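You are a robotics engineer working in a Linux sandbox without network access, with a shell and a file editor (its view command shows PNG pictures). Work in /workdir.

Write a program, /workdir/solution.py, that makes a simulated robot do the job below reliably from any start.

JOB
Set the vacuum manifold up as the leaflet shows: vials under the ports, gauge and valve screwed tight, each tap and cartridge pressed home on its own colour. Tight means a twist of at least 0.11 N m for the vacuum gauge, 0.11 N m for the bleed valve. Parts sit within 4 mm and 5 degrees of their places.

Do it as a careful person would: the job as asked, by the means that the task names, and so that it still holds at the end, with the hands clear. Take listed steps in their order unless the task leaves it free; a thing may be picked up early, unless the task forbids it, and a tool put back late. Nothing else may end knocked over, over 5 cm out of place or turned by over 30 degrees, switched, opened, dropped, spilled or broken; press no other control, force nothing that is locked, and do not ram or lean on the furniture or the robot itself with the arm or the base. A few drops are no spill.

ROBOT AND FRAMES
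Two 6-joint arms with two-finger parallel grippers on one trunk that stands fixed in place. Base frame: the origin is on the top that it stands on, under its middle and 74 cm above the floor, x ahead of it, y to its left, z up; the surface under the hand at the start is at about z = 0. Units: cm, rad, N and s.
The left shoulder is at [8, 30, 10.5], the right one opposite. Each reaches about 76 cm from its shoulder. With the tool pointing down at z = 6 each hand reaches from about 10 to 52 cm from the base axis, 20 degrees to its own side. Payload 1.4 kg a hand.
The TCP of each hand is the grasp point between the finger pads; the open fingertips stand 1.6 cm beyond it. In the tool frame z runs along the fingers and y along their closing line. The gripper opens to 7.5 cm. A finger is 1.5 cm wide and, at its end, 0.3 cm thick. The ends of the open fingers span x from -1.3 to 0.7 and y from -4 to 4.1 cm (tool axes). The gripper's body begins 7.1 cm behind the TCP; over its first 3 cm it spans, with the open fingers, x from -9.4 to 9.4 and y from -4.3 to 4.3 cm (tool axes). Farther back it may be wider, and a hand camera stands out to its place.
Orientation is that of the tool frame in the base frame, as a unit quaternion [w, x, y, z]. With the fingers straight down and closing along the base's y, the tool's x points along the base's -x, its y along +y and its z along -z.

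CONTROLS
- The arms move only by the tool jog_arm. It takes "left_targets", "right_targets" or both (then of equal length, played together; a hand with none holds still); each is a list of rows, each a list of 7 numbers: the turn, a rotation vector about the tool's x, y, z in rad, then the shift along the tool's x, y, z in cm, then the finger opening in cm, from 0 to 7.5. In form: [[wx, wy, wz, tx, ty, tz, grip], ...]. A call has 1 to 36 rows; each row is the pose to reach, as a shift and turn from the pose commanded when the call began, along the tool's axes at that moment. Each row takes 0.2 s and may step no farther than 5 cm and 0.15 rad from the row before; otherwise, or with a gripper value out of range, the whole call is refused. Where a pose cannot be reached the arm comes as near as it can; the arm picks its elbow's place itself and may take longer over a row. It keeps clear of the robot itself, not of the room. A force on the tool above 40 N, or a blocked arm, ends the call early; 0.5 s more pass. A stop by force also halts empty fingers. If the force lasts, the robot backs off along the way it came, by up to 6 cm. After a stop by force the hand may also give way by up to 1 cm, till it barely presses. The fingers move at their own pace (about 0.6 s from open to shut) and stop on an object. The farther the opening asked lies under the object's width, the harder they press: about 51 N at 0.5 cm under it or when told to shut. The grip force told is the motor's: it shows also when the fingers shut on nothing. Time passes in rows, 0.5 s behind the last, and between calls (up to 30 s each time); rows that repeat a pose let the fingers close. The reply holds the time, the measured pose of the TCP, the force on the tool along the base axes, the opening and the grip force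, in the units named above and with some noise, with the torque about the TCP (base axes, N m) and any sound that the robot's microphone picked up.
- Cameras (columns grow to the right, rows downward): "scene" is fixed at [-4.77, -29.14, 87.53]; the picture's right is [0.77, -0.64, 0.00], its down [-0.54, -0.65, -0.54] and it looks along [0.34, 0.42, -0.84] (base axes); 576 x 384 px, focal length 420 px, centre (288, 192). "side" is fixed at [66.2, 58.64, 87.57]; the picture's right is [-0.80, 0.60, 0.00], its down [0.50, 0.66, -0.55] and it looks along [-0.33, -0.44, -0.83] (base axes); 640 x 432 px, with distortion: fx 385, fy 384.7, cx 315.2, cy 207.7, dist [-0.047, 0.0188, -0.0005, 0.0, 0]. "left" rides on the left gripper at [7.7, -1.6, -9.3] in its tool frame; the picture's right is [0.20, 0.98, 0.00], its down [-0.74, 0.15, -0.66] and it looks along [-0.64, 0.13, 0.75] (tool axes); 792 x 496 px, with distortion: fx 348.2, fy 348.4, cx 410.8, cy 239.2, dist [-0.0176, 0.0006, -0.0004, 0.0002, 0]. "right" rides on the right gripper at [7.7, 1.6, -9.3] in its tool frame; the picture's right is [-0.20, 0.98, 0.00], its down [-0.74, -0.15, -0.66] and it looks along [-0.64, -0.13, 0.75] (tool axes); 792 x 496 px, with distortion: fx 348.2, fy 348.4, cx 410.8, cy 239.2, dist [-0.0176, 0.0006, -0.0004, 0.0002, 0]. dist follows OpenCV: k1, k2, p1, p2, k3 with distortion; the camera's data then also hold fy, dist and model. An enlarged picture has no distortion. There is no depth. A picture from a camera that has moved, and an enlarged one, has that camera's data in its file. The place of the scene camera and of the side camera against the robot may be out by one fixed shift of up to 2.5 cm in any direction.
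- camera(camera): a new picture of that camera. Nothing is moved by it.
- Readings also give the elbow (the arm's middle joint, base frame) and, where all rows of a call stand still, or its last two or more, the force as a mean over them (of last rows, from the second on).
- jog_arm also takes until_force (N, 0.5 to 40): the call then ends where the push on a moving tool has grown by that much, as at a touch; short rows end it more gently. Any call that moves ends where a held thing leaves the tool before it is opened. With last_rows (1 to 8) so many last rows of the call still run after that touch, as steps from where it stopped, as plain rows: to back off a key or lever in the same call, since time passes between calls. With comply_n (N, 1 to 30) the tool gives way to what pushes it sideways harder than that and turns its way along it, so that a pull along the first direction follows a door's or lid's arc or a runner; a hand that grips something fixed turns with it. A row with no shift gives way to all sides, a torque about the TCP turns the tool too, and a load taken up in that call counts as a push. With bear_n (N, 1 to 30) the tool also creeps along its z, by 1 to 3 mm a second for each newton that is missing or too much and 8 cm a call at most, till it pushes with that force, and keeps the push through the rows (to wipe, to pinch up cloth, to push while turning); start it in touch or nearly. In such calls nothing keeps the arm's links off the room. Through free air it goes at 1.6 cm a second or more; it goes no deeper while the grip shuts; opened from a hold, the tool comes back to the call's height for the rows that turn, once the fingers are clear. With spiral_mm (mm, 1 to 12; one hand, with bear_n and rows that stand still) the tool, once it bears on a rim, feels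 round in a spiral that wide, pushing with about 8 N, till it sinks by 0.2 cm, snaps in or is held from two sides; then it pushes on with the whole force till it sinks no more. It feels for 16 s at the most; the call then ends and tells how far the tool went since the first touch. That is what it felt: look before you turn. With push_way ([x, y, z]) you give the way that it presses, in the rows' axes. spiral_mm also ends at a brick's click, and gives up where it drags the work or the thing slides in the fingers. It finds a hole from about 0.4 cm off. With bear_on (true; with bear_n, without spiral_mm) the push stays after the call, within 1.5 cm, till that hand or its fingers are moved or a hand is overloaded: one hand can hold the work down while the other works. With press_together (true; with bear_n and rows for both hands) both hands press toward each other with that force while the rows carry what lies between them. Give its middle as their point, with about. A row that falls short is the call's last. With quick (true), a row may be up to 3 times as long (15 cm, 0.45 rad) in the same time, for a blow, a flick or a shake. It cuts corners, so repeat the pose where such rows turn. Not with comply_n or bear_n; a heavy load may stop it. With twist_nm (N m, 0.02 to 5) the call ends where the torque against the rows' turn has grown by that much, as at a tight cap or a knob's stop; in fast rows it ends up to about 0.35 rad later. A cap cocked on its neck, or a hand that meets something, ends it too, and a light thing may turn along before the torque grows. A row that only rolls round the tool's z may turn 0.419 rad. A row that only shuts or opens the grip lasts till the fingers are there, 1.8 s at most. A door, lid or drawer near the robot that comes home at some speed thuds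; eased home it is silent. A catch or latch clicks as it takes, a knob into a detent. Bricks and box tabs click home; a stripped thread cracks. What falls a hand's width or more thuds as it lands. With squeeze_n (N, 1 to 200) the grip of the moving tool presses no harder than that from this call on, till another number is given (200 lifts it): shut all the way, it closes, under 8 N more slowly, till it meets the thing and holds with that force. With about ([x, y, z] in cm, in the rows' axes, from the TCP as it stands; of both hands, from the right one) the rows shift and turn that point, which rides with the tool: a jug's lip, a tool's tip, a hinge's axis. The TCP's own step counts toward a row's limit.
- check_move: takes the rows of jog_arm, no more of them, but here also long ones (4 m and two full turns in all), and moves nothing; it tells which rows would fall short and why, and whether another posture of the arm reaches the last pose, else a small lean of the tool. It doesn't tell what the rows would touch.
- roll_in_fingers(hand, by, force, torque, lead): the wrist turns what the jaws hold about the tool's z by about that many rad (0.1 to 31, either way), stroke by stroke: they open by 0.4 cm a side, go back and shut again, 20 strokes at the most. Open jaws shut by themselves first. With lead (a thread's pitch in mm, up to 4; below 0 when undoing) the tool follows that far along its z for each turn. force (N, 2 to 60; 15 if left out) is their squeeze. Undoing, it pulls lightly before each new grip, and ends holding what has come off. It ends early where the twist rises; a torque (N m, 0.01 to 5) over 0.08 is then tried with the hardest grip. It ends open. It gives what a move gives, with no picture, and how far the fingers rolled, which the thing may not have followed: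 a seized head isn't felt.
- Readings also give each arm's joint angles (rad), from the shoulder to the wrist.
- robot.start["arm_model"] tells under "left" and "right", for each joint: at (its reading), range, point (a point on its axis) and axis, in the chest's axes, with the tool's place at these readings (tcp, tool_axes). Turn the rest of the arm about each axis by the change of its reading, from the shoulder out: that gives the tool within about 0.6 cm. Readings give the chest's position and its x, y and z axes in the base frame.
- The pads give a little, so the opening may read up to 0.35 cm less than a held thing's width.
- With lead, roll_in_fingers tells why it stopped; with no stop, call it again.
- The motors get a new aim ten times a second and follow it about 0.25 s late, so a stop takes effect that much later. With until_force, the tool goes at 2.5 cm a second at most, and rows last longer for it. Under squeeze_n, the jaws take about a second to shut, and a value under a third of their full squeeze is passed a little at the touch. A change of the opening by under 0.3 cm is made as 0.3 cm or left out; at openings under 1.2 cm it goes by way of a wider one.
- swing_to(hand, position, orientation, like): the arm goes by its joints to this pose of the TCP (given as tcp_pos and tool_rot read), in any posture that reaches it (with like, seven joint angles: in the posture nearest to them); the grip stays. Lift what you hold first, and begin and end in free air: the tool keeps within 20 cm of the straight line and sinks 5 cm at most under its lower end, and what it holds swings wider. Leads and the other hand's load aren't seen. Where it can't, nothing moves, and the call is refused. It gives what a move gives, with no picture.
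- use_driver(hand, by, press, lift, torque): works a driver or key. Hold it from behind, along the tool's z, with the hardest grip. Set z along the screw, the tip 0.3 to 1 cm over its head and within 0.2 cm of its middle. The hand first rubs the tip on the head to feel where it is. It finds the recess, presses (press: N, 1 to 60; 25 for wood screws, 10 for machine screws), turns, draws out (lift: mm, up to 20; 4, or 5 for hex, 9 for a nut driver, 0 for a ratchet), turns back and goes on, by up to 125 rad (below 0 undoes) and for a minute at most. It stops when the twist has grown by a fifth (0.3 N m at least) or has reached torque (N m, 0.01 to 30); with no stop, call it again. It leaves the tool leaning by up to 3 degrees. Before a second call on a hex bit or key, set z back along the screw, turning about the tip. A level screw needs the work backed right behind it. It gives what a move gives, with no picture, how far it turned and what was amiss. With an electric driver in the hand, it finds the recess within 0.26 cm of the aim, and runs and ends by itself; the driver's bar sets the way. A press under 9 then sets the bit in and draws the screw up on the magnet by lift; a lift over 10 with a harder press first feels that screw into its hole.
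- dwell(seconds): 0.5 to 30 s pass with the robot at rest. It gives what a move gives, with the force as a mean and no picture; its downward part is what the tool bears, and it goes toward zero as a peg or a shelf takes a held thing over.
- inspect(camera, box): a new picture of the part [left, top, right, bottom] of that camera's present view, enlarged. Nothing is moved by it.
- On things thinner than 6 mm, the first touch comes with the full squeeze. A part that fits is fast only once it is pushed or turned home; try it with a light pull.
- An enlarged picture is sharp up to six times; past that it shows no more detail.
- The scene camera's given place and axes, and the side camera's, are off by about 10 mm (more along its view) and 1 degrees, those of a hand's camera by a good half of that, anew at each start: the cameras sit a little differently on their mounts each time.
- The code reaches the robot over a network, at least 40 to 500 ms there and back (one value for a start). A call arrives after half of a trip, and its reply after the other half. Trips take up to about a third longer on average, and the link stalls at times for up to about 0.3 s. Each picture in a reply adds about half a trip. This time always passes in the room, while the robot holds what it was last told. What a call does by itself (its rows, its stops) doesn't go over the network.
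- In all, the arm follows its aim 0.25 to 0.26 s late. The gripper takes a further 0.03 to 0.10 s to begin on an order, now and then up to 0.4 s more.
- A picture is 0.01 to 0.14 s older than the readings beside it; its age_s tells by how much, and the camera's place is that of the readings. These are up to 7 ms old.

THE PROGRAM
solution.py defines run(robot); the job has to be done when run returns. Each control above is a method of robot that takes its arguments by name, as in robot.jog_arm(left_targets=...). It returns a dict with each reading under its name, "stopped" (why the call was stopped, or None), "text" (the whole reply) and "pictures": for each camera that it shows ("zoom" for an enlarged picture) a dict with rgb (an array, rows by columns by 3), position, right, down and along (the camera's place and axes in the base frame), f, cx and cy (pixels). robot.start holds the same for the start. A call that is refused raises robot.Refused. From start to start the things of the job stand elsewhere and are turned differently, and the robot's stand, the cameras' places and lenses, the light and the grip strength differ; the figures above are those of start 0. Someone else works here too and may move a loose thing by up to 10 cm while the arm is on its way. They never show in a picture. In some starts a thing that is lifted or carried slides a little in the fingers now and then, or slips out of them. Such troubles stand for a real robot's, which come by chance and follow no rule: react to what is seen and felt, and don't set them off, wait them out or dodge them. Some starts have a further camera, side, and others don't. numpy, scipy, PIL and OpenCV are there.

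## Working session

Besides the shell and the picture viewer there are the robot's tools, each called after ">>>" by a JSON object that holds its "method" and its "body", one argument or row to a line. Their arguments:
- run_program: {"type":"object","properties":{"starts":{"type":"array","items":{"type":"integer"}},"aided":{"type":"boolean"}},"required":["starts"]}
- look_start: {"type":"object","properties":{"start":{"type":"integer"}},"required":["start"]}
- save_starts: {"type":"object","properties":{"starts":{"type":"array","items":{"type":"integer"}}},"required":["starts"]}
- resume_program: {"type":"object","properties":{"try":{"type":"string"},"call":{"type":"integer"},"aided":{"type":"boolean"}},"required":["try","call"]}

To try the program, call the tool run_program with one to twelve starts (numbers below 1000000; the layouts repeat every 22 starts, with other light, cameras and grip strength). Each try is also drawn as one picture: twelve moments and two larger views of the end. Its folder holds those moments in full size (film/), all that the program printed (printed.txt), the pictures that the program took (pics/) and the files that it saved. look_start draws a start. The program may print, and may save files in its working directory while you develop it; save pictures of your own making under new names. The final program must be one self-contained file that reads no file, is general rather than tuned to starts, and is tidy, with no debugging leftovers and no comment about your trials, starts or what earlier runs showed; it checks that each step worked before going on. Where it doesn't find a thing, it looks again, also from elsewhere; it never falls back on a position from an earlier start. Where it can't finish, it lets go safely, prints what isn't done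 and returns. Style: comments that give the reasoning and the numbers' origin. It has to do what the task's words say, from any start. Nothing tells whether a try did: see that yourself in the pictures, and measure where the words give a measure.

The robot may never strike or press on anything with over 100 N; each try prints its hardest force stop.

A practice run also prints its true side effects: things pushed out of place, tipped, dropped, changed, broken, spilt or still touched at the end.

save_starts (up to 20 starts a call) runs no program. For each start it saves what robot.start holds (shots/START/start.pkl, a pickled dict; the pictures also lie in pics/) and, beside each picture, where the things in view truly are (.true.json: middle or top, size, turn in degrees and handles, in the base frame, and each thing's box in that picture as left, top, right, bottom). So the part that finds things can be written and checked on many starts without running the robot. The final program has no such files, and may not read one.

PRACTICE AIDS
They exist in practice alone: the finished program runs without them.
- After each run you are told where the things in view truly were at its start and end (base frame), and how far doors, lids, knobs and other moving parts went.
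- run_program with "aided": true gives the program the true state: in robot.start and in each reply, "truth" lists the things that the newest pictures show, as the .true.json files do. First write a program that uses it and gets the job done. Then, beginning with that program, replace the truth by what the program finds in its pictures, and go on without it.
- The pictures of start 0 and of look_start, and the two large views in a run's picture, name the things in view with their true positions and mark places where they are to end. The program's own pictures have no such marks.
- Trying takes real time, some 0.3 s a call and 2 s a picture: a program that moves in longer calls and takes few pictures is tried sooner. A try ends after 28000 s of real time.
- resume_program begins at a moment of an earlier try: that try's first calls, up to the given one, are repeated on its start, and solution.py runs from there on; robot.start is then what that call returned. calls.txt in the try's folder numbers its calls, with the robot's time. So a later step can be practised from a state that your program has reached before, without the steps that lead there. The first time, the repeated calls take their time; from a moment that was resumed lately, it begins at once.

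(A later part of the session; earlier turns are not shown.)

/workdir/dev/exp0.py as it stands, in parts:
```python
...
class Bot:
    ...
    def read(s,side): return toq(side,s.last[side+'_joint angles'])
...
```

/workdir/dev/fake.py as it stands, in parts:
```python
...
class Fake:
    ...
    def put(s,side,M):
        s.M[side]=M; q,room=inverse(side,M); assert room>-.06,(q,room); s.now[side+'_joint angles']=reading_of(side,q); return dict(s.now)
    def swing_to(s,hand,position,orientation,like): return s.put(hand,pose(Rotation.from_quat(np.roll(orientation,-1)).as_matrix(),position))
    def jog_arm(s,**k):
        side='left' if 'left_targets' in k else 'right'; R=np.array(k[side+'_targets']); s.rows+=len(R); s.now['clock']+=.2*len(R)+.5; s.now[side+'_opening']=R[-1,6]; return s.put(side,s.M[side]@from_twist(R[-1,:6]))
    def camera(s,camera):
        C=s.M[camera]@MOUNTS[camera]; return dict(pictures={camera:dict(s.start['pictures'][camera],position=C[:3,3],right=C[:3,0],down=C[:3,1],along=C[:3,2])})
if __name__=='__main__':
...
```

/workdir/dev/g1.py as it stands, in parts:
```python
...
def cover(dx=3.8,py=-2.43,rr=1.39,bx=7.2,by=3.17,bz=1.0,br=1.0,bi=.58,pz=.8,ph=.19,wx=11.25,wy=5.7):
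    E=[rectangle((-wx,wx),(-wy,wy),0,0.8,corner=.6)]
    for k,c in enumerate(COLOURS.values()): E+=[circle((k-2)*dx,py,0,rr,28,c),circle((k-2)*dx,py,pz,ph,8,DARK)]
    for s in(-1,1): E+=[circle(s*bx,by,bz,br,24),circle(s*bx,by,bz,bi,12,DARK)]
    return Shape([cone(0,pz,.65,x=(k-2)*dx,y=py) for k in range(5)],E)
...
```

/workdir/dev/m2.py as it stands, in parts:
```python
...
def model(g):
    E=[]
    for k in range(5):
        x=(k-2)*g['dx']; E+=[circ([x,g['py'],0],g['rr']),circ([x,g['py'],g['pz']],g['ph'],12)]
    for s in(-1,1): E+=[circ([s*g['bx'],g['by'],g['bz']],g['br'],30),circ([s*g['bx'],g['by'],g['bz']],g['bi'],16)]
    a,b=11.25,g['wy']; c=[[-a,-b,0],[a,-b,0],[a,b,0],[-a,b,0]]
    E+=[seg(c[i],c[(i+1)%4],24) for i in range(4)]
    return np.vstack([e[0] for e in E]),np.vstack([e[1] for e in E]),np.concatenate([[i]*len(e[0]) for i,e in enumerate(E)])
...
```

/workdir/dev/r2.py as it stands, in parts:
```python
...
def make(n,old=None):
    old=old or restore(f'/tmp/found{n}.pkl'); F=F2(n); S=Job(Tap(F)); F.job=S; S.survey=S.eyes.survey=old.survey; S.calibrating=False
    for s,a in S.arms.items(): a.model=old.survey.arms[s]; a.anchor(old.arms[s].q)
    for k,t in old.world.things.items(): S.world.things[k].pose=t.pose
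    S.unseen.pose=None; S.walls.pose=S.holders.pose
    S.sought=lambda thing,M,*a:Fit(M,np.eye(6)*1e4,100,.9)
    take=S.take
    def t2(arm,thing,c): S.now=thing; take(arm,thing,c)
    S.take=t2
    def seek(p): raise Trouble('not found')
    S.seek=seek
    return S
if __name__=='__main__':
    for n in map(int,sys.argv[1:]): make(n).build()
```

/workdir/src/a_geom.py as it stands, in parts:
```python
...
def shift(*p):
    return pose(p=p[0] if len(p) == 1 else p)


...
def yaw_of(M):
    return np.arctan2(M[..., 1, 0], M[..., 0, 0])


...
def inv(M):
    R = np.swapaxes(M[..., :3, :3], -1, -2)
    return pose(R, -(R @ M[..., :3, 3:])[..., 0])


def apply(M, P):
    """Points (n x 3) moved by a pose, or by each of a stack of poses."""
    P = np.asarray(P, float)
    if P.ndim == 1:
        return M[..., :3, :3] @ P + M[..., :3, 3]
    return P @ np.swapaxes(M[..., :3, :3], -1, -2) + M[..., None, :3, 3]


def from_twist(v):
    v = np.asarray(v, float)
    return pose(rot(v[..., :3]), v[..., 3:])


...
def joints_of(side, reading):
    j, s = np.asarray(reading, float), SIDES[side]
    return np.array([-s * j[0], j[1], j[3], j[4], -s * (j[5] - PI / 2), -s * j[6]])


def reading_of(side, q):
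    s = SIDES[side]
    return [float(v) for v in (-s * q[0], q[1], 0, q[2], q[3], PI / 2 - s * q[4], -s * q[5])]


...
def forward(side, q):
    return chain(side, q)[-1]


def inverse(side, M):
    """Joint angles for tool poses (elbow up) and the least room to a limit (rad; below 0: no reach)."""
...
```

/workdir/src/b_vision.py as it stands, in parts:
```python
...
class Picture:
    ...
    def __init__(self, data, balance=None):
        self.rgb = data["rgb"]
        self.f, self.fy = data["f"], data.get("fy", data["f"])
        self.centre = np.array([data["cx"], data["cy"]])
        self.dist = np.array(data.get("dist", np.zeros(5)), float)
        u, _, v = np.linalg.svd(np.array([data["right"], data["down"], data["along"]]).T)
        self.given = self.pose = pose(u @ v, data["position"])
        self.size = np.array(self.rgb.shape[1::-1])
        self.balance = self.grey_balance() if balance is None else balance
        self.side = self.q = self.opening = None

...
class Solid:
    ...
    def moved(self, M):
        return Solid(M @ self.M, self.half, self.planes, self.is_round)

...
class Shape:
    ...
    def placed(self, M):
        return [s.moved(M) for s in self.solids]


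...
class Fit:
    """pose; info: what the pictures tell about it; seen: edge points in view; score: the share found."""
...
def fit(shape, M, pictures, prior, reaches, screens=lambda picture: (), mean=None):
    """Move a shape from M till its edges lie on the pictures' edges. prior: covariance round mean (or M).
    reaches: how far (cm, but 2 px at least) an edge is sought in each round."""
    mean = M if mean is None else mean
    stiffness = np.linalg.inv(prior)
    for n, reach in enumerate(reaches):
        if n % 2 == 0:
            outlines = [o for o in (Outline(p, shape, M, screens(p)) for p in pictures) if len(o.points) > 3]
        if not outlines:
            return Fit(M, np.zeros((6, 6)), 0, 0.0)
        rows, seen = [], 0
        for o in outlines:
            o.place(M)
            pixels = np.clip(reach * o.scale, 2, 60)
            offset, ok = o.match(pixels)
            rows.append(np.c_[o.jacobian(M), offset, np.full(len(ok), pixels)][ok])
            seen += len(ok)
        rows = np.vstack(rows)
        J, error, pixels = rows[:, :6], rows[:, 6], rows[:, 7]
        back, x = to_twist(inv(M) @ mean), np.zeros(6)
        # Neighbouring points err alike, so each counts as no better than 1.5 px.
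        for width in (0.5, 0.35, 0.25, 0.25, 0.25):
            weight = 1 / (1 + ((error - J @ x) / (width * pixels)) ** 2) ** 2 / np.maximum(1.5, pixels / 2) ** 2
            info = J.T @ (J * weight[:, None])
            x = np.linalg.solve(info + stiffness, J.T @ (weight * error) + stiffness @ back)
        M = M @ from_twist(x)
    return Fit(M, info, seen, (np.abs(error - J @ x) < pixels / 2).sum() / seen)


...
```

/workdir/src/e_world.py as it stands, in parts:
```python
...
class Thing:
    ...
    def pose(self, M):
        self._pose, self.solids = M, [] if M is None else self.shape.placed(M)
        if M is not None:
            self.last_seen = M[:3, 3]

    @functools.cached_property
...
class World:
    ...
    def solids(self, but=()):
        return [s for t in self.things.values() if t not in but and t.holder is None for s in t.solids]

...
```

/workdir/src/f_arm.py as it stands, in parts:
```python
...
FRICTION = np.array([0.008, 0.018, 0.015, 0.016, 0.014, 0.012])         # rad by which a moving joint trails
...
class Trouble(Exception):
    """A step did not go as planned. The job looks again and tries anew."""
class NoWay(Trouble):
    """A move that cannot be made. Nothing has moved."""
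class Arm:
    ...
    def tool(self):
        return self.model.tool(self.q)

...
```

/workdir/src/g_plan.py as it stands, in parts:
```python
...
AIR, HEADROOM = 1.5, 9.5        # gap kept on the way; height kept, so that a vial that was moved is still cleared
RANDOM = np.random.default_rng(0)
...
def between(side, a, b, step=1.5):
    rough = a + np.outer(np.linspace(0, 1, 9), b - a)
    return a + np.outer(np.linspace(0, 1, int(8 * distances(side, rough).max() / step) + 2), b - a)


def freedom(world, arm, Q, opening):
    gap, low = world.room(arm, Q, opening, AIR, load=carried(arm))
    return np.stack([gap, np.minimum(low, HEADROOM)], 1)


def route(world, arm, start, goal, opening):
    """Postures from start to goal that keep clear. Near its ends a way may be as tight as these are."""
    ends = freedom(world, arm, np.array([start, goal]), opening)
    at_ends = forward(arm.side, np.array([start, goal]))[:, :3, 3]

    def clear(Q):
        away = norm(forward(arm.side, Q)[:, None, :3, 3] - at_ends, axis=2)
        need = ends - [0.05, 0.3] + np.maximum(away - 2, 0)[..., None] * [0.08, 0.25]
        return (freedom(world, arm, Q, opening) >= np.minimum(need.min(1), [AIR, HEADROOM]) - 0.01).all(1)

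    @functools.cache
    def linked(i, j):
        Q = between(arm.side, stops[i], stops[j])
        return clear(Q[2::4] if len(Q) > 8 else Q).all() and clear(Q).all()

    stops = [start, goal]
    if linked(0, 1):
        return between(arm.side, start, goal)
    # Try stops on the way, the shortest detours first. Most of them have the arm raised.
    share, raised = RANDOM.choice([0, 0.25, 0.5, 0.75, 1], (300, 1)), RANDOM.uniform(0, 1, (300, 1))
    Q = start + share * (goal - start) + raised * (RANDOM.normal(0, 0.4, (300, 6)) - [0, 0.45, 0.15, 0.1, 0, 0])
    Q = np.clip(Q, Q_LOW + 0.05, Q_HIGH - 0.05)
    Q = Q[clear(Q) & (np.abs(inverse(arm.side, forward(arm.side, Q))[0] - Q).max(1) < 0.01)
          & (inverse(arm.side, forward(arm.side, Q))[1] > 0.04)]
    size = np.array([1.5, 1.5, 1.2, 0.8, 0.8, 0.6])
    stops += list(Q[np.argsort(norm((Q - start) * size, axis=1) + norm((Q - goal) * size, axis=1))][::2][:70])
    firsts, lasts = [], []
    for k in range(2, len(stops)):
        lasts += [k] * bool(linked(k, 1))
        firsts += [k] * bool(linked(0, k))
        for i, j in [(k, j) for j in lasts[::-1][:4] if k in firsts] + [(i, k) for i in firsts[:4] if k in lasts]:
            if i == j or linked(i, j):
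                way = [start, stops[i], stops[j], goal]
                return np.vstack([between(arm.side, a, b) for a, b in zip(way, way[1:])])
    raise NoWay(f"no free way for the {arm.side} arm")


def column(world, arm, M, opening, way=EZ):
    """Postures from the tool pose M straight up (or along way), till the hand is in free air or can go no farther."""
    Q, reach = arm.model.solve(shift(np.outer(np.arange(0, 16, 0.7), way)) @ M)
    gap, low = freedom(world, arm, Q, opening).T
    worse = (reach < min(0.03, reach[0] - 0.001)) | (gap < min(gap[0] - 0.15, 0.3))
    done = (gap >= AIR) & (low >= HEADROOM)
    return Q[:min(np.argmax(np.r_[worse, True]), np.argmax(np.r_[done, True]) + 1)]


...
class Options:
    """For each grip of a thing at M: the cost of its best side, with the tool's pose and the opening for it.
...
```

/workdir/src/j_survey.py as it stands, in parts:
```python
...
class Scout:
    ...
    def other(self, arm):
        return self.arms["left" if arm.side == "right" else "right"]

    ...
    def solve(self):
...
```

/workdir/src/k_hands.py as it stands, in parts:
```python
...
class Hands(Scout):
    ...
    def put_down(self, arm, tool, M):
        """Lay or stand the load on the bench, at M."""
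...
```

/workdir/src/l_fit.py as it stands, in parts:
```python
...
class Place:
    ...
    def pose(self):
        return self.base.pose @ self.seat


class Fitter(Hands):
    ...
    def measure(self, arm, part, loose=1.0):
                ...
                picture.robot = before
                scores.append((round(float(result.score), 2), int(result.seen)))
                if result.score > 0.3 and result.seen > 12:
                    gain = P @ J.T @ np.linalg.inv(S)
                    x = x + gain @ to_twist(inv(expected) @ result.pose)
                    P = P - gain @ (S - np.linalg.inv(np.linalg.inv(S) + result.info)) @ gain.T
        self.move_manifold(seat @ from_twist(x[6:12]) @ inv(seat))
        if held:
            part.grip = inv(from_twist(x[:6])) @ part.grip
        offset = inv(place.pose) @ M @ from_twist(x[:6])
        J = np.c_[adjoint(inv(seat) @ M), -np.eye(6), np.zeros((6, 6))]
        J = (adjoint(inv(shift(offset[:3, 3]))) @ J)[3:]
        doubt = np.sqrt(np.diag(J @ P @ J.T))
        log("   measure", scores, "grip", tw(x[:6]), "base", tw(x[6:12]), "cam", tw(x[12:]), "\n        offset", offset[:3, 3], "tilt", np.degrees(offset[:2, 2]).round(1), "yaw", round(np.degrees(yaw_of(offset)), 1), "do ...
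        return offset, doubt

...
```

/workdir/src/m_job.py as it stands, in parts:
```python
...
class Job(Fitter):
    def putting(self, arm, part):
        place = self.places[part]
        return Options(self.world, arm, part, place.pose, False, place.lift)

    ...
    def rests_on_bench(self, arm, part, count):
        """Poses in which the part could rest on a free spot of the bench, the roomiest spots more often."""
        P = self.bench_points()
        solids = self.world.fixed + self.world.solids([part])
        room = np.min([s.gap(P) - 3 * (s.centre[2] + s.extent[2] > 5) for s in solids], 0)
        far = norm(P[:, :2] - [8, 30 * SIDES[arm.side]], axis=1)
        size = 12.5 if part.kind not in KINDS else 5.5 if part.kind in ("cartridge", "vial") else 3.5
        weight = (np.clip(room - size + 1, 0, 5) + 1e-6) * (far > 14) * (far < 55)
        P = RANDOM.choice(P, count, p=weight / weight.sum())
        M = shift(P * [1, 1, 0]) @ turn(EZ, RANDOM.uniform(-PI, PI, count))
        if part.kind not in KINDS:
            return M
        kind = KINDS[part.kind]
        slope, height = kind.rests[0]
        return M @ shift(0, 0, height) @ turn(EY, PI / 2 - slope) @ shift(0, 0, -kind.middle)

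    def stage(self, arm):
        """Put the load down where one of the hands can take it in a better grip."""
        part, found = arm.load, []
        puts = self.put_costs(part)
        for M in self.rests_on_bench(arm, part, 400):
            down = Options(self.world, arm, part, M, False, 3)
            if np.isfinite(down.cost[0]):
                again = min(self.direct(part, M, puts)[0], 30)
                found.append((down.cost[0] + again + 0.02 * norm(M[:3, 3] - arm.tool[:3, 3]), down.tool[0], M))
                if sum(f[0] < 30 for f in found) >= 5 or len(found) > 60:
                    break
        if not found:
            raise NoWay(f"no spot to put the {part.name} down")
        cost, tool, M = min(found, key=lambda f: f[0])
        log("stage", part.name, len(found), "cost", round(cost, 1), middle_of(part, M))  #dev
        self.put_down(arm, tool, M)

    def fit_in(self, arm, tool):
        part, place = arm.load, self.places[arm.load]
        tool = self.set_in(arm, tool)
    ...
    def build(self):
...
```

```bash
cd /workdir/dev; python - <<'E'
import re
s=open('fake.py').read()
s=s.replace("s.M[side]=M; q,room=inverse(side,M); assert room>-.06,(q,room); s.now[side+'_joint angles']=reading_of(side,q); return dict(s.now)",
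"s.M[side]=M; q,room=inverse(side,M); assert room>-.12,(q,room); old=joints_of(side,s.now[side+'_joint angles']); q=np.clip(np.clip(old,q-FRICTION,q+FRICTION),Q_LOW,Q_HIGH); s.now[side+'_joint angles']=reading_of(side,q); return dict(s.now)")
s=s.replace("return s.put(side,s.M[side]@from_twist(R[-1,:6]))","M=s.M[side]; return [s.put(side,M@from_twist(r[:6])) for r in R[-4:]][-1]")
s=s.replace("C=s.M[camera]@MOUNTS[camera]","C=forward(camera,joints_of(camera,s.now[camera+'_joint angles']))@MOUNTS[camera]")
s=s[:s.index("if __name__")]
open('fake.py','w').write(s)
E
cat > q2.py <<'E'
from r2 import *
S=make(8); print(S.tank.pose[:3,3],yaw_of(S.tank.pose),S.cover.pose[:3,3],yaw_of(S.cover.pose))
c=S.cover; G=S.places[c].pose; g=GRIPS['cover']
for arm in S.arms.values():
    T=G@g.poses; print(arm.side,'goal ',arm.model.solve(T)[1].round(2)); print(' lift',arm.model.solve(shift(0,0,3.5)@T)[1].round(2)); print(' cost',S.putting(arm,c).cost)
    print(' take',Options(S.world,arm,c,c.pose,True,4).cost)
E
python q2.py
```

```text
[31.41 19.17 -0.  ] 1.5352417477036588 [23.49 49.44 -0.01] -0.9735394430755806
left goal  [ 0.15  0.21  0.25  0.27  0.28 -0.58 -0.52 -0.47 -0.42 -0.39  0.15  0.09  0.01 -0.07 -0.17  0.15 -0.01 -0.16 -0.31 -0.45  0.15  0.21  0.25  0.27  0.27  0.15  0.3   0.46  0.61  0.62  0.15
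  0.08 -0.02 -0.16 -0.3  -0.58 -0.64 -0.7  -0.75 -0.81]
 lift [ 0.01  0.07  0.11  0.13  0.14 -0.58 -0.52 -0.47 -0.42 -0.39  0.01 -0.05 -0.13 -0.21 -0.3   0.01 -0.15 -0.3  -0.45 -0.59  0.01  0.07  0.11  0.13  0.14  0.01  0.16  0.32  0.48  0.62  0.01
 -0.06 -0.16 -0.27 -0.39 -0.58 -0.64 -0.7  -0.75 -0.81]
 cost [ inf 1.62 1.28 1.16 1.55  inf  inf  inf  inf  inf  inf  inf  inf  inf  inf  inf  inf  inf  inf  inf  inf 1.61 1.27 1.15 1.15  inf 1.04 0.77 0.73 0.73  inf  inf  inf  inf  inf  inf  inf
  inf  inf  inf]
 take [1.45 1.56 1.61 1.56  inf 1.47 2.07  inf  inf  inf 1.45 1.65 1.82 2.    inf  inf  inf  inf  inf  inf 1.45 1.8  2.25 2.64 2.7   inf  inf  inf  inf  inf 1.45 1.89 2.47 3.4   inf 1.47 1.78
 2.24 2.62 2.65]
right goal  [-1.94 -2.54 -3.09 -3.59 -4.02 -1.03 -0.76 -0.51 -0.27 -0.06 -0.72 -0.71 -0.7  -0.71 -0.75 -1.58 -1.83 -2.08 -2.32 -2.54 -0.72 -1.29 -1.92 -2.52 -3.09 -1.58 -1.31 -1.05 -0.79 -0.54 -1.94
 -1.32 -0.69 -0.07  0.5  -1.03 -1.31 -1.6  -1.9  -2.19]
 lift [-2.24 -2.82 -3.36 -3.83 -4.23 -1.33 -1.05 -0.78 -0.53 -0.29 -0.97 -0.7  -0.7  -0.71 -0.74 -1.88 -2.12 -2.36 -2.57 -2.76 -0.97 -1.6  -2.22 -2.81 -3.36 -1.88 -1.62 -1.36 -1.09 -0.82 -2.24
 -1.63 -1.   -0.37  0.23 -1.33 -1.61 -1.9  -2.19 -2.48]
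 cost [ inf  inf  inf  inf  inf  inf  inf  inf  inf  inf  inf  inf  inf  inf  inf  inf  inf  inf  inf  inf  inf  inf  inf  inf  inf  inf  inf  inf  inf  inf  inf  inf  inf  inf 0.94  inf  inf
  inf  inf  inf]
 take [inf inf inf inf inf inf inf inf inf inf inf inf inf inf inf inf inf inf inf inf inf inf inf inf inf inf inf inf inf inf inf inf inf inf inf inf inf inf inf inf]
```

```bash
cd /workdir; python - <<'E'
s=open('src/m_job.py').read()
s=s.replace("solids = self.world.fixed + self.world.solids([part])\n","solids = self.world.fixed + self.world.solids([part]) + [box(*map(span, TANK_HALF), (0, 10)).moved(self.tank.pose)]\n")
s=s.replace("""        cost, tool, M = min(found, key=lambda f: f[0])
""","""        cost, tool, M = min(found, key=lambda f: f[0])
        part.staged = getattr(part, "staged", 0) + 1  #dev
        if part.staged > 3:  #dev
            self.put_down(arm, tool, M)  #dev
            raise Trouble("staged too often")  #dev
""")
open('src/m_job.py','w').write(s)
E
cd dev; time python r2.py 8 2>&1 | grep "PLAN\|TROUB\|stage\|regrip\|turned\|Error\|File" | cut -c1-110 | head -70
```

```text
[2 t0 c1 p0] PLAN rack 3.5
[22 t29 c1 p8] PLAN vial 1 2.6
[45 t67 c3 p17] PLAN vial 2 1.5
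[68 t103 c4 p26] PLAN vial 3 1.7
[89 t124 c4 p35] PLAN vial 4 2.4
[110 t155 c5 p44] PLAN vial 5 1.7
[132 t193 c5 p53] PLAN cover 3.2
[155 t236 c6 p61] PLAN gauge 3.0
[175 t273 c7 p67]    turned 0.1 [-0.14  0.69 -1.43] [-0.1 -0.4 -0.1] 
[182 t277 c7 p71]    regrip left 0.0 2.331043899932871
[197 t296 c7 p77] PLAN valve inf
[197 t296 c7 p77] TROUBLE no grip on the valve
[197 t296 c7 p77] PLAN valve inf
[197 t296 c7 p77] TROUBLE no grip on the valve
[197 t296 c7 p77] PLAN valve inf
[197 t296 c7 p77] TROUBLE no grip on the valve
[197 t296 c7 p77] PLAN red tap 3.5
[204 t309 c8 p79] TROUBLE no free way for the left arm
[223 t338 c8 p87] PLAN green tap 3.0
[252 t383 c9 p97] PLAN blue tap 9.8
[261 t403 c9 p99] stage blue tap 61 cost 31.2 [26.5  12.89  0.59]
[266 t411 c9 p100] PLAN blue tap 9.7
[274 t421 c10 p102] stage blue tap 61 cost 30.9 [31.5  17.89  0.59]
[279 t431 c10 p103] PLAN blue tap 9.7
[287 t439 c10 p105] stage blue tap 61 cost 30.8 [31.5  17.89  0.59]
[292 t448 c10 p106] PLAN blue tap 9.7
[305 t465 c10 p109] TROUBLE staged too often
[305 t465 c10 p109] PLAN blue tap 9.7
[318 t484 c11 p112] TROUBLE staged too often
[318 t484 c11 p112] PLAN red cartridge 9.2
[326 t495 c11 p114] stage red cartridge 61 cost 30.9 [46.5  32.89  0.98]
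[331 t502 c11 p115] PLAN red cartridge 9.2
[339 t511 c11 p117] stage red cartridge 61 cost 30.9 [46.5  37.89  0.98]
[344 t519 c11 p118] PLAN red cartridge 9.2
[352 t527 c12 p120] stage red cartridge 61 cost 30.9 [46.5  35.39  0.98]
[357 t535 c12 p121] PLAN red cartridge 9.2
[370 t556 c12 p124] TROUBLE staged too often
[370 t556 c12 p124] PLAN green cartridge 9.2
[377 t566 c12 p126] stage green cartridge 61 cost 30.9 [ 29.   -24.61   0.98]
[383 t582 c13 p127] PLAN green cartridge 9.2
[391 t591 c13 p129] stage green cartridge 61 cost 30.9 [ 24.   -27.11   0.98]
[396 t599 c13 p130] PLAN green cartridge 9.2
[404 t608 c13 p132] stage green cartridge 61 cost 30.9 [ 24.   -29.61   0.98]
[409 t619 c13 p133] PLAN green cartridge 9.2
[423 t640 c14 p136] TROUBLE staged too often
[423 t640 c14 p136] PLAN green cartridge 9.2
[436 t657 c14 p139] TROUBLE staged too often
real	0m14.322s
user	0m14.035s
sys	0m0.388s
```

```bash
cd /workdir; python - <<'E'
s=open('src/a_geom.py').read()
s=s.replace('''def apply(M, P):''','''def trued(M):
    """The pose with its axes square again. Without this, rounding errors grow with each product of M and inv(M)."""
    u, _, v = np.linalg.svd(M[:3, :3])
    return pose(u @ v, M[:3, 3])


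def apply(M, P):''')
open('src/a_geom.py','w').write(s)
s=open('src/b_vision.py').read()
s=s.replace('''        u, _, v = np.linalg.svd(np.array([data["right"], data["down"], data["along"]]).T)
        self.given = self.pose = pose(u @ v, data["position"])
''','''        self.given = self.pose = trued(pose(np.array([data["right"], data["down"], data["along"]]).T, data["position"]))
''')
s=s.replace("return Fit(M, info, seen, (np.abs","return Fit(trued(M), info, seen, (np.abs")
open('src/b_vision.py','w').write(s)
s=open('src/e_world.py').read()
s=s.replace('''        self._pose, self.solids = M, [] if M is None else self.shape.placed(M)
        if M is not None:
            self.last_seen = M[:3, 3]
''','''        self._pose, self.solids = None, []
        if M is not None:
            self._pose = trued(M)
            self.solids, self.last_seen = self.shape.placed(self._pose), M[:3, 3]
''')
open('src/e_world.py','w').write(s)
s=open('src/l_fit.py').read()
s=s.replace("part.grip = inv(from_twist(x[:6])) @ part.grip","part.grip = trued(inv(from_twist(x[:6])) @ part.grip)")
open('src/l_fit.py','w').write(s)
s=open('dev/r2.py').read()
s=s.replace("    S.take=t2\n","    S.take=t2\n    for a in S.arms.values(): a.push=lambda *a:0\n")
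open('dev/r2.py','w').write(s)
E
cd dev; for n in 8 1 4 7 9 6; do echo "== $n"; python r2.py $n 2>&1 | grep "PLAN\|TROUB\|stage\|Error\|File" | sed 's/^\[[^]]*\] //; s/PLAN //; s/cartridge/c/' | cut -c1-60 | uniq | tr '\n' ';' ; echo; done
```

```text
== 8
rack 3.5;vial 1 2.6;vial 2 1.5;vial 3 1.7;vial 4 2.4;vial 5 1.7;cover 3.2;gauge 3.0;valve inf;TROUBLE no grip on the valve;valve inf;TROUBLE no grip on the valve;valve inf;TROUBLE no grip on the valve;red tap 3.5;TROUBLE no free way for the left arm;
== 1
rack 2.9;vial 1 1.6;vial 2 1.6;vial 3 1.9;vial 4 1.6;vial 5 1.6;cover 2.7;gauge 1.5;valve inf;TROUBLE no grip on the valve;valve inf;TROUBLE no grip on the valve;valve inf;TROUBLE no grip on the valve;purple tap 4.3;yellow tap 6.0;red tap 6.1;green tap 10.0;stage green tap 5 cost 4.2 [ 26.5  -22.65   0.59];green tap 3.3;blue tap 10.3;stage blue tap 6 cost 3.7 [16.5  42.35  0.59];blue tap 2.5;red c 4.4;yellow c 4.4;green c 2.3;purple c 2.4;blue c 8.2;stage blue c 6 cost 3.8 [24.   52.35  0.98];blue c 2.0;TROUBLE no free way for the left arm;
== 4
rack 3.5;vial 1 4.3;vial 2 1.7;vial 3 1.7;vial 4 1.7;vial 5 1.7;cover 4.1;gauge 1.7;valve 1.7;TROUBLE the valve cannot be reached from the top;red tap 2.7;yellow tap 3.6;green tap 2.6;purple tap 8.7;stage purple tap 5 cost 3.3 [16.5   3.12  0.59];purple tap 2.4;blue tap 10.2;stage blue tap 5 cost 4.0 [ 16.5  -16.88   0.59];blue tap 2.4;yellow c 1.9;green c 2.0;blue c 2.4;purple c 4.4;red c inf;TROUBLE no grip on the red c;red c inf;TROUBLE no grip on the red c;red c inf;TROUBLE no grip on the red c;
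== 7
rack 1.8;vial 1 1.8;TROUBLE no free way for the left arm;
== 9
rack 3.6;vial 1 1.7;vial 3 2.5;vial 4 2.0;vial 5 2.0;vial 2 8.8;stage vial 2 33 cost 3.2 [19.   -6.93  3.75];vial 2 1.6;cover 3.0;gauge 1.5;valve 2.1;TROUBLE the valve cannot be reached from the top;red tap 3.1;yellow tap 4.8;green tap 4.2;blue tap 2.9;purple tap 5.2;red c 1.9;green c 1.9;blue c 2.4;purple c 2.1;yellow c 10.5;stage yellow c 7 cost 3.4 [ 31.5  -31.93   0.98];yellow c 1.9;
== 6
rack 3.7;vial 1 1.9;vial 2 1.6;vial 3 1.6;vial 4 1.7;vial 5 2.0;cover 5.3;gauge 1.5;TROUBLE not found;
```

```bash
cd /workdir/dev; cat > q2.py <<'E'
from r2 import *
import g_plan
R=g_plan.route
def route(world,arm,start,goal,opening):
    try: return R(world,arm,start,goal,opening)
    except NoWay:
        print(traceback.extract_stack()[-3].name,traceback.extract_stack()[-4].name,arm.side,'start',start,arm.model.tool(start)[:3,3],'goal',goal,arm.model.tool(goal)[:3,3],freedom(world,arm,np.array([start,goal]),opening).ravel(),'other',S.other(arm).tool[:3,3],S.other(arm).q); raise
g_plan.route=route
import harness
for m in sys.modules.values():
    if hasattr(m,'log') and getattr(m,'__file__','').startswith('/workdir/src'): m.log=lambda *a:0
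for n in map(int,sys.argv[1:]):
    S=make(n); print(n,S.tank.pose[:2,3]); S.build()
E
sed -i "s/getattr(m,'__file__','').startswith/str(getattr(m,'__file__','')).startswith/; s/sys.modules.values()/list(sys.modules.values())/" q2.py; python q2.py 7 8 1 | cut -c1-260
```

```text
7 [27.69 13.79]
reach set_in left start [-1.37  0.75  0.71  1.18  0.31  0.51] [ 14.11 -20.38  13.57] goal [-0.58 -0.02  1.64  1.   -0.21 -0.46] [35.41 13.24 17.81] [0.66 6.18 1.5  9.5 ] other [ 27.63 -29.34  36.74] [ 0.   -0.55  1.45  1.2   0.    0.  ]
reach set_in left start [-1.37  0.75  0.71  1.18  0.31  0.51] [ 14.11 -20.38  13.57] goal [-0.58 -0.02  1.64  1.   -0.21 -0.46] [35.41 13.24 17.81] [0.66 6.18 1.5  9.5 ] other [ 27.63 -29.34  36.74] [ 0.   -0.55  1.45  1.2   0.    0.  ]
reach set_in left start [-1.37  0.75  0.71  1.18  0.31  0.51] [ 14.11 -20.38  13.57] goal [-0.64  0.1   1.49  1.22 -0.43 -1.03] [35.43 13.12 17.81] [0.66 6.18 1.5  9.5 ] other [ 27.63 -29.34  36.74] [ 0.   -0.55  1.45  1.2   0.    0.  ]
reach set_in left start [-1.37  0.75  0.71  1.18  0.31  0.51] [ 14.11 -20.38  13.57] goal [-0.64  0.1   1.49  1.22 -0.43 -1.03] [35.43 13.12 17.81] [0.66 6.18 1.5  9.5 ] other [ 27.63 -29.34  36.74] [ 0.   -0.55  1.45  1.2   0.    0.  ]
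reach set_in left start [-1.37  0.75  0.71  1.18  0.31  0.51] [ 14.11 -20.38  13.57] goal [-0.58 -0.02  1.64  1.   -0.21 -0.46] [35.41 13.24 17.81] [0.66 6.18 1.5  9.5 ] other [ 27.63 -29.34  36.74] [ 0.   -0.55  1.45  1.2   0.    0.  ]
reach set_in left start [-1.37  0.75  0.71  1.18  0.31  0.51] [ 14.11 -20.38  13.57] goal [-0.58 -0.02  1.64  1.   -0.21 -0.46] [35.41 13.24 17.81] [0.66 6.18 1.5  9.5 ] other [ 27.63 -29.34  36.74] [ 0.   -0.55  1.45  1.2   0.    0.  ]
reach set_in left start [-1.37  0.75  0.71  1.18  0.31  0.51] [ 14.11 -20.38  13.57] goal [-0.64  0.1   1.49  1.22 -0.43 -1.03] [35.43 13.12 17.81] [0.66 6.18 1.5  9.5 ] other [ 27.63 -29.34  36.74] [ 0.   -0.55  1.45  1.2   0.    0.  ]
reach set_in left start [-1.37  0.75  0.71  1.18  0.31  0.51] [ 14.11 -20.38  13.57] goal [-0.64  0.1   1.49  1.22 -0.43 -1.03] [35.43 13.12 17.81] [0.66 6.18 1.5  9.5 ] other [ 27.63 -29.34  36.74] [ 0.   -0.55  1.45  1.2   0.    0.  ]
reach set_in left start [-1.37  0.75  0.71  1.18  0.31  0.51] [ 14.11 -20.38  13.57] goal [-0.58 -0.02  1.64  1.   -0.21 -0.46] [35.41 13.24 17.81] [0.66 6.18 1.5  9.5 ] other [ 27.63 -29.34  36.74] [ 0.   -0.55  1.45  1.2   0.    0.  ]
reach set_in left start [-1.37  0.75  0.71  1.18  0.31  0.51] [ 14.11 -20.38  13.57] goal [-0.58 -0.02  1.64  1.   -0.21 -0.46] [35.41 13.24 17.81] [0.66 6.18 1.5  9.5 ] other [ 27.63 -29.34  36.74] [ 0.   -0.55  1.45  1.2   0.    0.  ]
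reach set_in left start [-1.37  0.75  0.71  1.18  0.31  0.51] [ 14.11 -20.38  13.57] goal [-0.64  0.1   1.49  1.22 -0.43 -1.03] [35.43 13.12 17.81] [0.66 6.18 1.5  9.5 ] other [ 27.63 -29.34  36.74] [ 0.   -0.55  1.45  1.2   0.    0.  ]
reach set_in left start [-1.37  0.75  0.71  1.18  0.31  0.51] [ 14.11 -20.38  13.57] goal [-0.64  0.1   1.49  1.22 -0.43 -1.03] [35.43 13.12 17.81] [0.66 6.18 1.5  9.5 ] other [ 27.63 -29.34  36.74] [ 0.   -0.55  1.45  1.2   0.    0.  ]
8 [31.41 19.17]
1 [29.8  20.85]/workdir/dev/q2.py:11: DeprecationWarning: numpy.core is deprecated and has been renamed to numpy._core. The numpy._core namespace contains private NumPy internals and its use is discouraged, as NumPy internals can change without warning in any release. In practice, most real-world usage of numpy.core is to access functionality in the public NumPy API. If that is the case, use the public NumPy API. If not, you are using NumPy internals. If you would still like to access an internal attribute, use numpy._core.log.
  if hasattr(m,'log') and str(getattr(m,'__file__','')).startswith('/workdir/src'): m.log=lambda *a:0
/workdir/dev/q2.py:11: DeprecationWarning: numpy.core.multiarray is deprecated and has been renamed to numpy._core.multiarray. The numpy._core namespace contains private NumPy internals and its use is discouraged, as NumPy internals can change without warning in any release. In practice, most real-world usage of numpy.core is to access functionality in the public NumPy API. If that is the case, use the public NumPy API. If not, you are using NumPy internals. If you would still like to access an internal attribute, use numpy._core.multiarray.log.
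  if hasattr(m,'log') and str(getattr(m,'__file__','')).startswith('/workdir/src'): m.log=lambda *a:0
```

```bash
cd /workdir; python - <<'E'
s=open('src/g_plan.py').read()
a=s.index("def route("); b=s.index("def column(")
s=s[:a]+'''def route(world, arm, start, goal, opening):
    """Postures from start to goal that keep clear. Near its ends a way may be as tight as these are.
    Where the straight way is blocked, two random trees grow from the ends till they meet."""
    ends = freedom(world, arm, np.array([start, goal]), opening)
    at_ends = forward(arm.side, np.array([start, goal]))[:, :3, 3]
    size = np.array([1.5, 1.5, 1.2, 0.8, 0.8, 0.6])         # how much each joint moves the hand

    def advance(a, b, margin):
        """The way from a to b, and how many of its postures are clear."""
        Q = between(arm.side, a, b)
        tools = forward(arm.side, Q)
        away = norm(tools[:, None, :3, 3] - at_ends, axis=2)
        need = (ends - [0.05, 0.3] + np.maximum(away - 2, 0)[..., None] * [0.08, 0.25] * margin).min(1)
        clear = (freedom(world, arm, Q, opening) >= np.minimum(need, margin * np.array([AIR, HEADROOM])) - 0.01).all(1)
        again, reach = inverse(arm.side, tools)     # the robot is told poses, so each must give its posture back
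        clear &= (np.abs(again - Q).max(1) < 0.01) & (reach > -0.03)
        return Q, np.argmin(np.r_[True, clear[1:], False]) - 1

    def linked(a, b, margin):
        Q, count = advance(a, b, margin)
        return count == len(Q)

    if linked(start, goal, 1):
        return between(arm.side, start, goal)
    trees = [[[start]], [[goal]]]       # each node is kept as the whole way to it
    for n in range(500):
        margin = 1 if n < 120 else 0.5
        near, far = trees[n % 2], trees[1 - n % 2]
        # Most free ways have the arm raised.
        aim = start + RANDOM.uniform() * (goal - start) + RANDOM.normal([0, -0.4, -0.1, -0.1, 0, 0], 0.25 + n / 600)
        way = min(near, key=lambda way: norm((way[-1] - aim) * size)) if n % 3 else near[RANDOM.integers(len(near))]
        Q, count = advance(way[-1], np.clip(aim, Q_LOW + 0.05, Q_HIGH - 0.05), margin)
        if count < 3:
            continue
        near.append(way + [Q[min(count, 14) - 1]])
        back = min(far, key=lambda way: norm((way[-1] - near[-1][-1]) * size))
        if linked(near[-1][-1], back[-1], margin):
            stops = (near[-1] + back[::-1])[::1 - 2 * (n % 2)]
            way = [0]
            while way[-1] < len(stops) - 1:         # skip the stops that are not needed
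                way.append(next((k for k in range(len(stops) - 1, way[-1] + 1, -1)
                                 if linked(stops[way[-1]], stops[k], margin)), way[-1] + 1))
            return np.vstack([between(arm.side, stops[i], stops[j]) for i, j in zip(way, way[1:])])
    raise NoWay(f"no free way for the {arm.side} arm")


'''+s[b:]
s=s.replace("return Q, np.argmin(np.r_[True, clear[1:], False]) - 1","return Q, np.argmin(np.r_[True, clear[1:], False])")
open('src/g_plan.py','w').write(s)
s=open('dev/q2.py').read()
s=s.replace("if hasattr(m,'log') and str(getattr(m,'__file__','')).startswith('/workdir/src')","if str(m.__dict__.get('__file__','')).startswith('/workdir/src')").replace("m.log=lambda *a:0","m.log=lambda *a:print(*a) if 'TROUB' in a[0] else 0")
open('dev/q2.py','w').write(s)
E
cd dev; time python q2.py 7 8 1 2 3 5 10| cut -c1-260 | uniq
```

```text
7 [27.69 13.79]
TROUBLE no grip on the blue tap
TROUBLE no grip on the yellow cartridge
8 [31.41 19.17]
TROUBLE no grip on the valve
TROUBLE not found
1 [29.8  20.85]
TROUBLE no grip on the valve
2 [20.95 -5.64]
TROUBLE no grip on the green tap
3 [ 20.78 -12.77]
5 [22.77  9.44]
10 [24.74 15.76]
TROUBLE no grip on the blue tap
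real	1m9.542s
user	1m6.719s
sys	0m2.671s
```

>>> {"method": "run_program", "body": {
  "starts": [9,4,10,12],
  "aided": true
}}

```text
start 9: the program ran to its end; ended at 392 s after 151 calls; force stops 0; side effects: spe lid is still touched; picture: runs/010_start9/film.png
truly, at the start (base frame, cm): manifold tank middle [31.0, 13.7, 5.0], turned -90.0 degrees; manifold tube rack middle [51.4, 54.1, 4.4], turned -63.0 degrees; manifold cover middle [32.2, 44.5, 3.1], turned 87.0 degrees; collection vial middle [56.0, -13.9, 3.8], turned -152.0 degrees; collection vial middle [13.7, -9.7, 3.8], turned -61.0 degrees; collection vial middle [58.2, -19.1, 3.8], turned -151.0 degrees; collection vial middle [33.7, -31.6, 3.8], turned 107.0 degrees; collection vial middle [33.5, -8.6, 3.8], turned -29.0 degrees; red manifold tap middle [16.4, 15.3, 0.5], turned -14.0 degrees; red cartridge middle [20.7, -28.2, 0.9], turned -86.0 degrees; yellow manifold tap middle [33.7, -12.2, 0.5], turned -177.0 degrees; yellow cartridge middle [36.1, -4.0, 0.9], turned -82.0 degrees; green manifold tap middle [44.9, -6.7, 0.5], turned -63.0 degrees; green cartridge middle [21.3, -18.4, 0.9], turned -88.0 degrees; blue manifold tap middle [43.1, -26.1, 0.5], turned -137.0 degrees; blue cartridge middle [41.3, 16.7, 0.9], turned -116.0 degrees
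truly, at the end (base frame, cm): manifold tank middle [31.0, 13.7, 5.0], turned -90.0 degrees; manifold tube rack middle [51.3, 54.1, 4.4], turned -62.0 degrees; manifold cover middle [31.1, 14.9, 12.7], turned -90.0 degrees; collection vial middle [56.0, -13.9, 3.8], turned -152.0 degrees; collection vial middle [13.7, -9.7, 3.8], turned -61.0 degrees; collection vial middle [58.2, -19.1, 3.8], turned -151.0 degrees; collection vial middle [33.7, -31.6, 3.8], turned 107.0 degrees; collection vial middle [33.5, -8.6, 3.8], turned -29.0 degrees; red manifold tap middle [16.4, 15.3, 0.5], turned -14.0 degrees; red cartridge middle [20.7, -28.2, 0.9], turned -86.0 degrees; yellow manifold tap middle [33.7, -12.2, 0.5], turned -177.0 degrees; yellow cartridge middle [36.1, -4.0, 0.9], turned -82.0 degrees; green manifold tap middle [44.9, -6.7, 0.5], turned -63.0 degrees; green cartridge middle [21.3, -18.4, 0.9], turned -88.0 degrees; blue manifold tap middle [43.1, -26.1, 0.5], turned -137.0 degrees; blue cartridge middle [41.3, 16.7, 0.9], turned -116.0 degrees

start 4: the program ran to its end; ended at 1144 s after 708 calls; force stops 0; side effects: spe tap red is still touched; picture: runs/010_start4/film.png
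truly, at the start (base frame, cm): manifold tank middle [31.0, 18.7, 5.0], turned -90.0 degrees; manifold tube rack middle [46.4, 55.4, 4.4], turned -85.0 degrees; manifold cover middle [23.0, 53.0, 3.1], turned 29.0 degrees; collection vial middle [13.3, 9.2, 3.8], turned -49.0 degrees; collection vial middle [54.4, 6.1, 3.8], turned 44.0 degrees; collection vial middle [20.9, -10.8, 3.8], turned -143.0 degrees; collection vial middle [41.5, 11.0, 3.8], turned 47.0 degrees; collection vial middle [17.4, -6.9, 3.8], turned -87.0 degrees; red manifold tap middle [56.1, -18.0, 0.5], turned -17.0 degrees; red cartridge middle [36.2, 0.8, 0.9], turned -85.0 degrees; yellow manifold tap middle [42.7, 23.8, 0.5], turned 1.0 degrees; yellow cartridge middle [34.7, -24.9, 0.9], turned 124.0 degrees; green manifold tap middle [8.7, -15.7, 0.5], turned 162.0 degrees; green cartridge middle [53.5, 17.3, 0.9], turned -12.0 degrees; blue manifold tap middle [21.2, 20.0, 0.5], turned 95.0 degrees; blue cartridge middle [26.3, -10.2, 0.9], turned -93.0 degrees
truly, at the end (base frame, cm): manifold tank middle [31.0, 18.6, 5.0], turned -90.0 degrees; manifold tube rack middle [31.1, 19.7, 5.1], turned -90.0 degrees; manifold cover middle [30.6, 21.5, 12.2], turned -87.0 degrees; collection vial middle [28.7, 12.2, 4.9], turned -38.0 degrees; collection vial middle [28.6, 27.4, 4.9], turned 107.0 degrees; collection vial middle [28.6, 19.7, 4.9], turned -66.0 degrees; collection vial middle [28.6, 16.0, 4.9], turned 96.0 degrees; collection vial middle [28.8, 23.6, 4.9], turned 35.0 degrees; red manifold tap middle [28.3, 27.0, 14.5], turned -121.0 degrees; red cartridge middle [36.2, 0.8, 0.9], turned -85.0 degrees; yellow manifold tap middle [42.1, 13.1, 0.5], turned 177.0 degrees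; yellow cartridge middle [34.7, -24.9, 0.9], turned 124.0 degrees; green manifold tap middle [8.7, -15.7, 0.5], turned 162.0 degrees; green cartridge middle [53.5, 17.3, 0.9], turned -12.0 degrees; blue manifold tap middle [21.2, 20.0, 0.5], turned 95.0 degrees; blue cartridge middle [26.3, -10.2, 0.9], turned -93.0 degrees

start 10: the program ran to its end; ended at 919 s after 632 calls; force stops 0; side effects: spe lid is still touched; picture: runs/010_start10/film.png
truly, at the start (base frame, cm): manifold tank middle [26.1, 15.4, 5.0], turned 3.0 degrees; manifold tube rack middle [59.7, 48.1, 4.4], turned -3.0 degrees; manifold cover middle [27.4, 52.8, 3.1], turned 143.0 degrees; collection vial middle [20.1, 33.9, 3.8], turned -149.0 degrees; collection vial middle [20.8, -18.8, 3.8], turned 107.0 degrees; collection vial middle [54.3, -11.1, 3.8], turned 174.0 degrees; collection vial middle [52.9, 5.7, 3.8], turned 174.0 degrees; collection vial middle [35.8, -21.3, 3.8], turned 177.0 degrees; red manifold tap middle [17.7, -7.0, 0.5], turned 60.0 degrees; red cartridge middle [36.9, 25.5, 0.9], turned 13.0 degrees; yellow manifold tap middle [46.5, 29.1, 0.5], turned -13.0 degrees; yellow cartridge middle [56.9, -25.4, 0.9], turned -116.0 degrees; green manifold tap middle [42.9, -11.8, 0.5], turned -177.0 degrees; green cartridge middle [26.5, -3.8, 0.9], turned -104.0 degrees; blue manifold tap middle [34.2, -1.3, 0.5], turned -138.0 degrees; blue cartridge middle [12.7, 2.8, 0.9], turned -138.0 degrees
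truly, at the end (base frame, cm): manifold tank middle [26.1, 15.4, 5.0], turned 3.0 degrees; manifold tube rack middle [24.6, 15.1, 5.1], turned 3.0 degrees; manifold cover middle [24.8, 15.3, 13.2], turned 6.0 degrees; collection vial middle [17.1, 12.3, 4.9], turned 150.0 degrees; collection vial middle [20.9, 12.5, 4.9], turned 108.0 degrees; collection vial middle [28.5, 12.9, 4.9], turned -142.0 degrees; collection vial middle [32.3, 13.1, 4.9], turned 120.0 degrees; collection vial middle [24.7, 12.7, 4.9], turned -112.0 degrees; red manifold tap middle [17.7, -7.0, 0.5], turned 60.0 degrees; red cartridge middle [36.9, 25.5, 0.9], turned 13.0 degrees; yellow manifold tap middle [46.5, 29.1, 0.5], turned -13.0 degrees; yellow cartridge middle [56.9, -25.4, 0.9], turned -116.0 degrees; green manifold tap middle [42.9, -11.8, 0.5], turned -177.0 degrees; green cartridge middle [26.5, -3.8, 0.9], turned -104.0 degrees; blue manifold tap middle [34.2, -1.3, 0.5], turned -138.0 degrees; blue cartridge middle [12.7, 2.8, 0.9], turned -138.0 degrees

start 12: the program ran to its end; ended at 1675 s after 794 calls; force stops 2, the hardest at 42 N; side effects: spe tank is still touched; picture: runs/010_start12/film.png
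truly, at the start (base frame, cm): manifold tank middle [24.4, 19.4, 5.0], turned 89.0 degrees; manifold tube rack middle [39.3, 56.6, 4.4], turned -109.0 degrees; manifold cover middle [18.1, 49.0, 3.1], turned -100.0 degrees; collection vial middle [47.9, 5.3, 3.8], turned 52.0 degrees; collection vial middle [34.0, 23.7, 3.8], turned 96.0 degrees; collection vial middle [48.7, -21.9, 3.8], turned -175.0 degrees; collection vial middle [34.0, -7.4, 3.8], turned -124.0 degrees; collection vial middle [10.8, 15.8, 3.8], turned 39.0 degrees; red manifold tap middle [25.3, -12.6, 0.5], turned -105.0 degrees; red cartridge middle [36.8, -22.3, 0.9], turned 32.0 degrees; yellow manifold tap middle [45.1, -12.9, 0.5], turned -49.0 degrees; yellow cartridge middle [52.8, 10.0, 0.9], turned 50.0 degrees; green manifold tap middle [12.8, 3.0, 0.5], turned -170.0 degrees; green cartridge middle [41.7, 13.9, 0.9], turned 62.0 degrees; blue manifold tap middle [36.6, 5.7, 0.5], turned 88.0 degrees; blue cartridge middle [42.5, 7.9, 0.9], turned -34.0 degrees
truly, at the end (base frame, cm): manifold tank middle [22.7, 50.7, 5.8], turned 147.0 degrees; manifold tube rack middle [23.8, 50.1, 5.6], turned 147.0 degrees; manifold cover middle [48.8, 39.2, 2.9], turned 121.0 degrees; collection vial middle [51.9, 4.9, 0.8], turned 81.0 degrees; collection vial middle [27.0, 47.8, 3.0], turned 145.0 degrees; collection vial middle [23.7, 50.0, 3.0], turned -33.0 degrees; collection vial middle [20.4, 52.1, 3.0], turned -33.0 degrees; collection vial middle [5.7, 18.5, 0.8], turned -78.0 degrees; red manifold tap middle [23.8, 6.7, 0.5], turned -165.0 degrees; red cartridge middle [26.3, 9.1, 0.9], turned 2.0 degrees; yellow manifold tap middle [23.8, 13.3, 0.5], turned -166.0 degrees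; yellow cartridge middle [52.8, 10.0, 0.9], turned 50.0 degrees; green manifold tap middle [22.2, 9.1, 0.5], turned 177.0 degrees; green cartridge middle [19.6, 20.1, 0.9], turned -105.0 degrees; blue manifold tap middle [11.8, 31.8, 0.5], turned 92.0 degrees; blue cartridge middle [35.8, 40.2, 0.9], turned 6.0 degrees
```

```bash
cd /workdir/runs; cut -c1-230 010_start9/log.txt | head -60
```

```text
[65 t167 c6 p28] big leaflet 0.43 517 (array([58.54, 14.59]), -2)
[69 t177 c8 p30] big leaflet 0.39 637 (array([58.53, 14.58]), -2)
[69 t177 c10 p30] big tank 0.57 1415 (array([31.44, 14.22]), -91)
[74 t195 c13 p32] big tank 0.6 1627 (array([31.45, 14.23]), -91)
[74 t195 c16 p32] big rack 0.54 1994 (array([52.54, 53.13]), -64)
[79 t215 c20 p34] big rack 0.61 2065 (array([52.36, 53.13]), -63)
[79 t215 c34 p34] parts [('vial 5', 0.42), ('blue cartridge', 0.44), ('purple cartridge', 0.56)] 3
[89 t263 c39 p38] parts [('vial 5', 0.42), ('purple cartridge', 0.56)] 2
[89 t263 c39 p38] missing ['unseen']
[89 t263 c39 p38] PLAN rack 3.6
[91 t274 c39 p39] take rack left slant 30 open 5.8 score 0.62 146 moved [ 0.04 -0.06 -0.02] at [52.36 53.13  4.  ]
[98 t284 c39 p39]    off [-0.03  0.03  0.55] opening 4.37 want 4.04
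[98 t284 c39 p39] TROUBLE the rack is not in the jaws as it should be
[106 t298 c40 p42] big rack 0.73 576 (array([52.43, 53.03]), -63)
[106 t298 c40 p42] PLAN rack 5.6
[108 t305 c40 p43] take rack left slant 30 open 5.8 score 0.62 138 moved [-0.07 -0.05 -0.03] at [52.43 53.03  4.01]
[114 t314 c40 p43]    off [-0.05  0.02  0.13] opening 4.37 want 4.04
[114 t314 c40 p43] TROUBLE the rack is not in the jaws as it should be
[123 t336 c41 p46] big rack 0.71 650 (array([52.33, 52.93]), -63)
[123 t336 c41 p46] PLAN rack 7.5
[125 t343 c41 p47] take rack left slant 30 open 5.8 score 0.66 155 moved [-0.03  0.09 -0.02] at [52.33 52.93  4.  ]
[130 t351 c42 p47]    off [-0.05 -0.11 -0.01] opening 4.37 want 4.04
[130 t351 c42 p47] TROUBLE the rack is not in the jaws as it should be
[131 t352 c42 p47] PLAN cover 3.0
[134 t360 c42 p48] take cover left slant 30 open 2.1 score 0.92 245 moved [ 0.    0.01 -0.01] at [33.12 43.7   3.99]
[140 t368 c42 p48]    off [0.04 0.   0.03] opening 1.18 want 1.1
[142 t370 c42 p49]    in hand 0.74 213 [-0.7  -0.4  -0.1   0.04 -0.   -0.05] opening 1.18
[145 t386 c42 p49]    watcher right  worth 0.95 far 33 across 0.77 up 0.4
[151 t392 c42 p50] Traceback (most recent call last):
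  File "solution.py", line 10, in run
    S.build()
    ~~~~~~~^^
  File "/workdir/src/m_job.py", line 188, in build
    self.advance(parts)
    ~~~~~~~~~~~~^^^^^^^
  File "/workdir/src/m_job.py", line 168, in advance
    return self.fit_in(arm, options.tool[0]) if np.isfinite(options.cost[0]) else self.stage(arm)
           ~~~~~~~~~~~^^^^^^^^^^^^^^^^^^^^^^
  File "/workdir/src/m_job.py", line 77, in fit_in
    tool = self.set_in(arm, tool)
  File "/workdir/src/l_fit.py", line 160, in set_in
    tool = self.line_up(arm, tool, height)
  File "/workdir/src/l_fit.py", line 131, in line_up
    offset, doubt = self.measure(arm, part, 1 if k == 0 else 0.5)
                    ~~~~~~~~~~~~^^^^^^^^^^^^^^^^^^^^^^^^^^^^^^^^^
  File "/workdir/src/l_fit.py", line 86, in measure
    J, to_thing = np.zeros((6, 18)), adjoint(inv(start) @ seat)
                                             ~~~^^^^^^^
  File "/workdir/src/a_geom.py", line 70, in inv
    R = np.swapaxes(M[..., :3, :3], -1, -2)
                    ~^^^^^^^^^^^^^
TypeError: 'NoneType' object is not subscriptable
```

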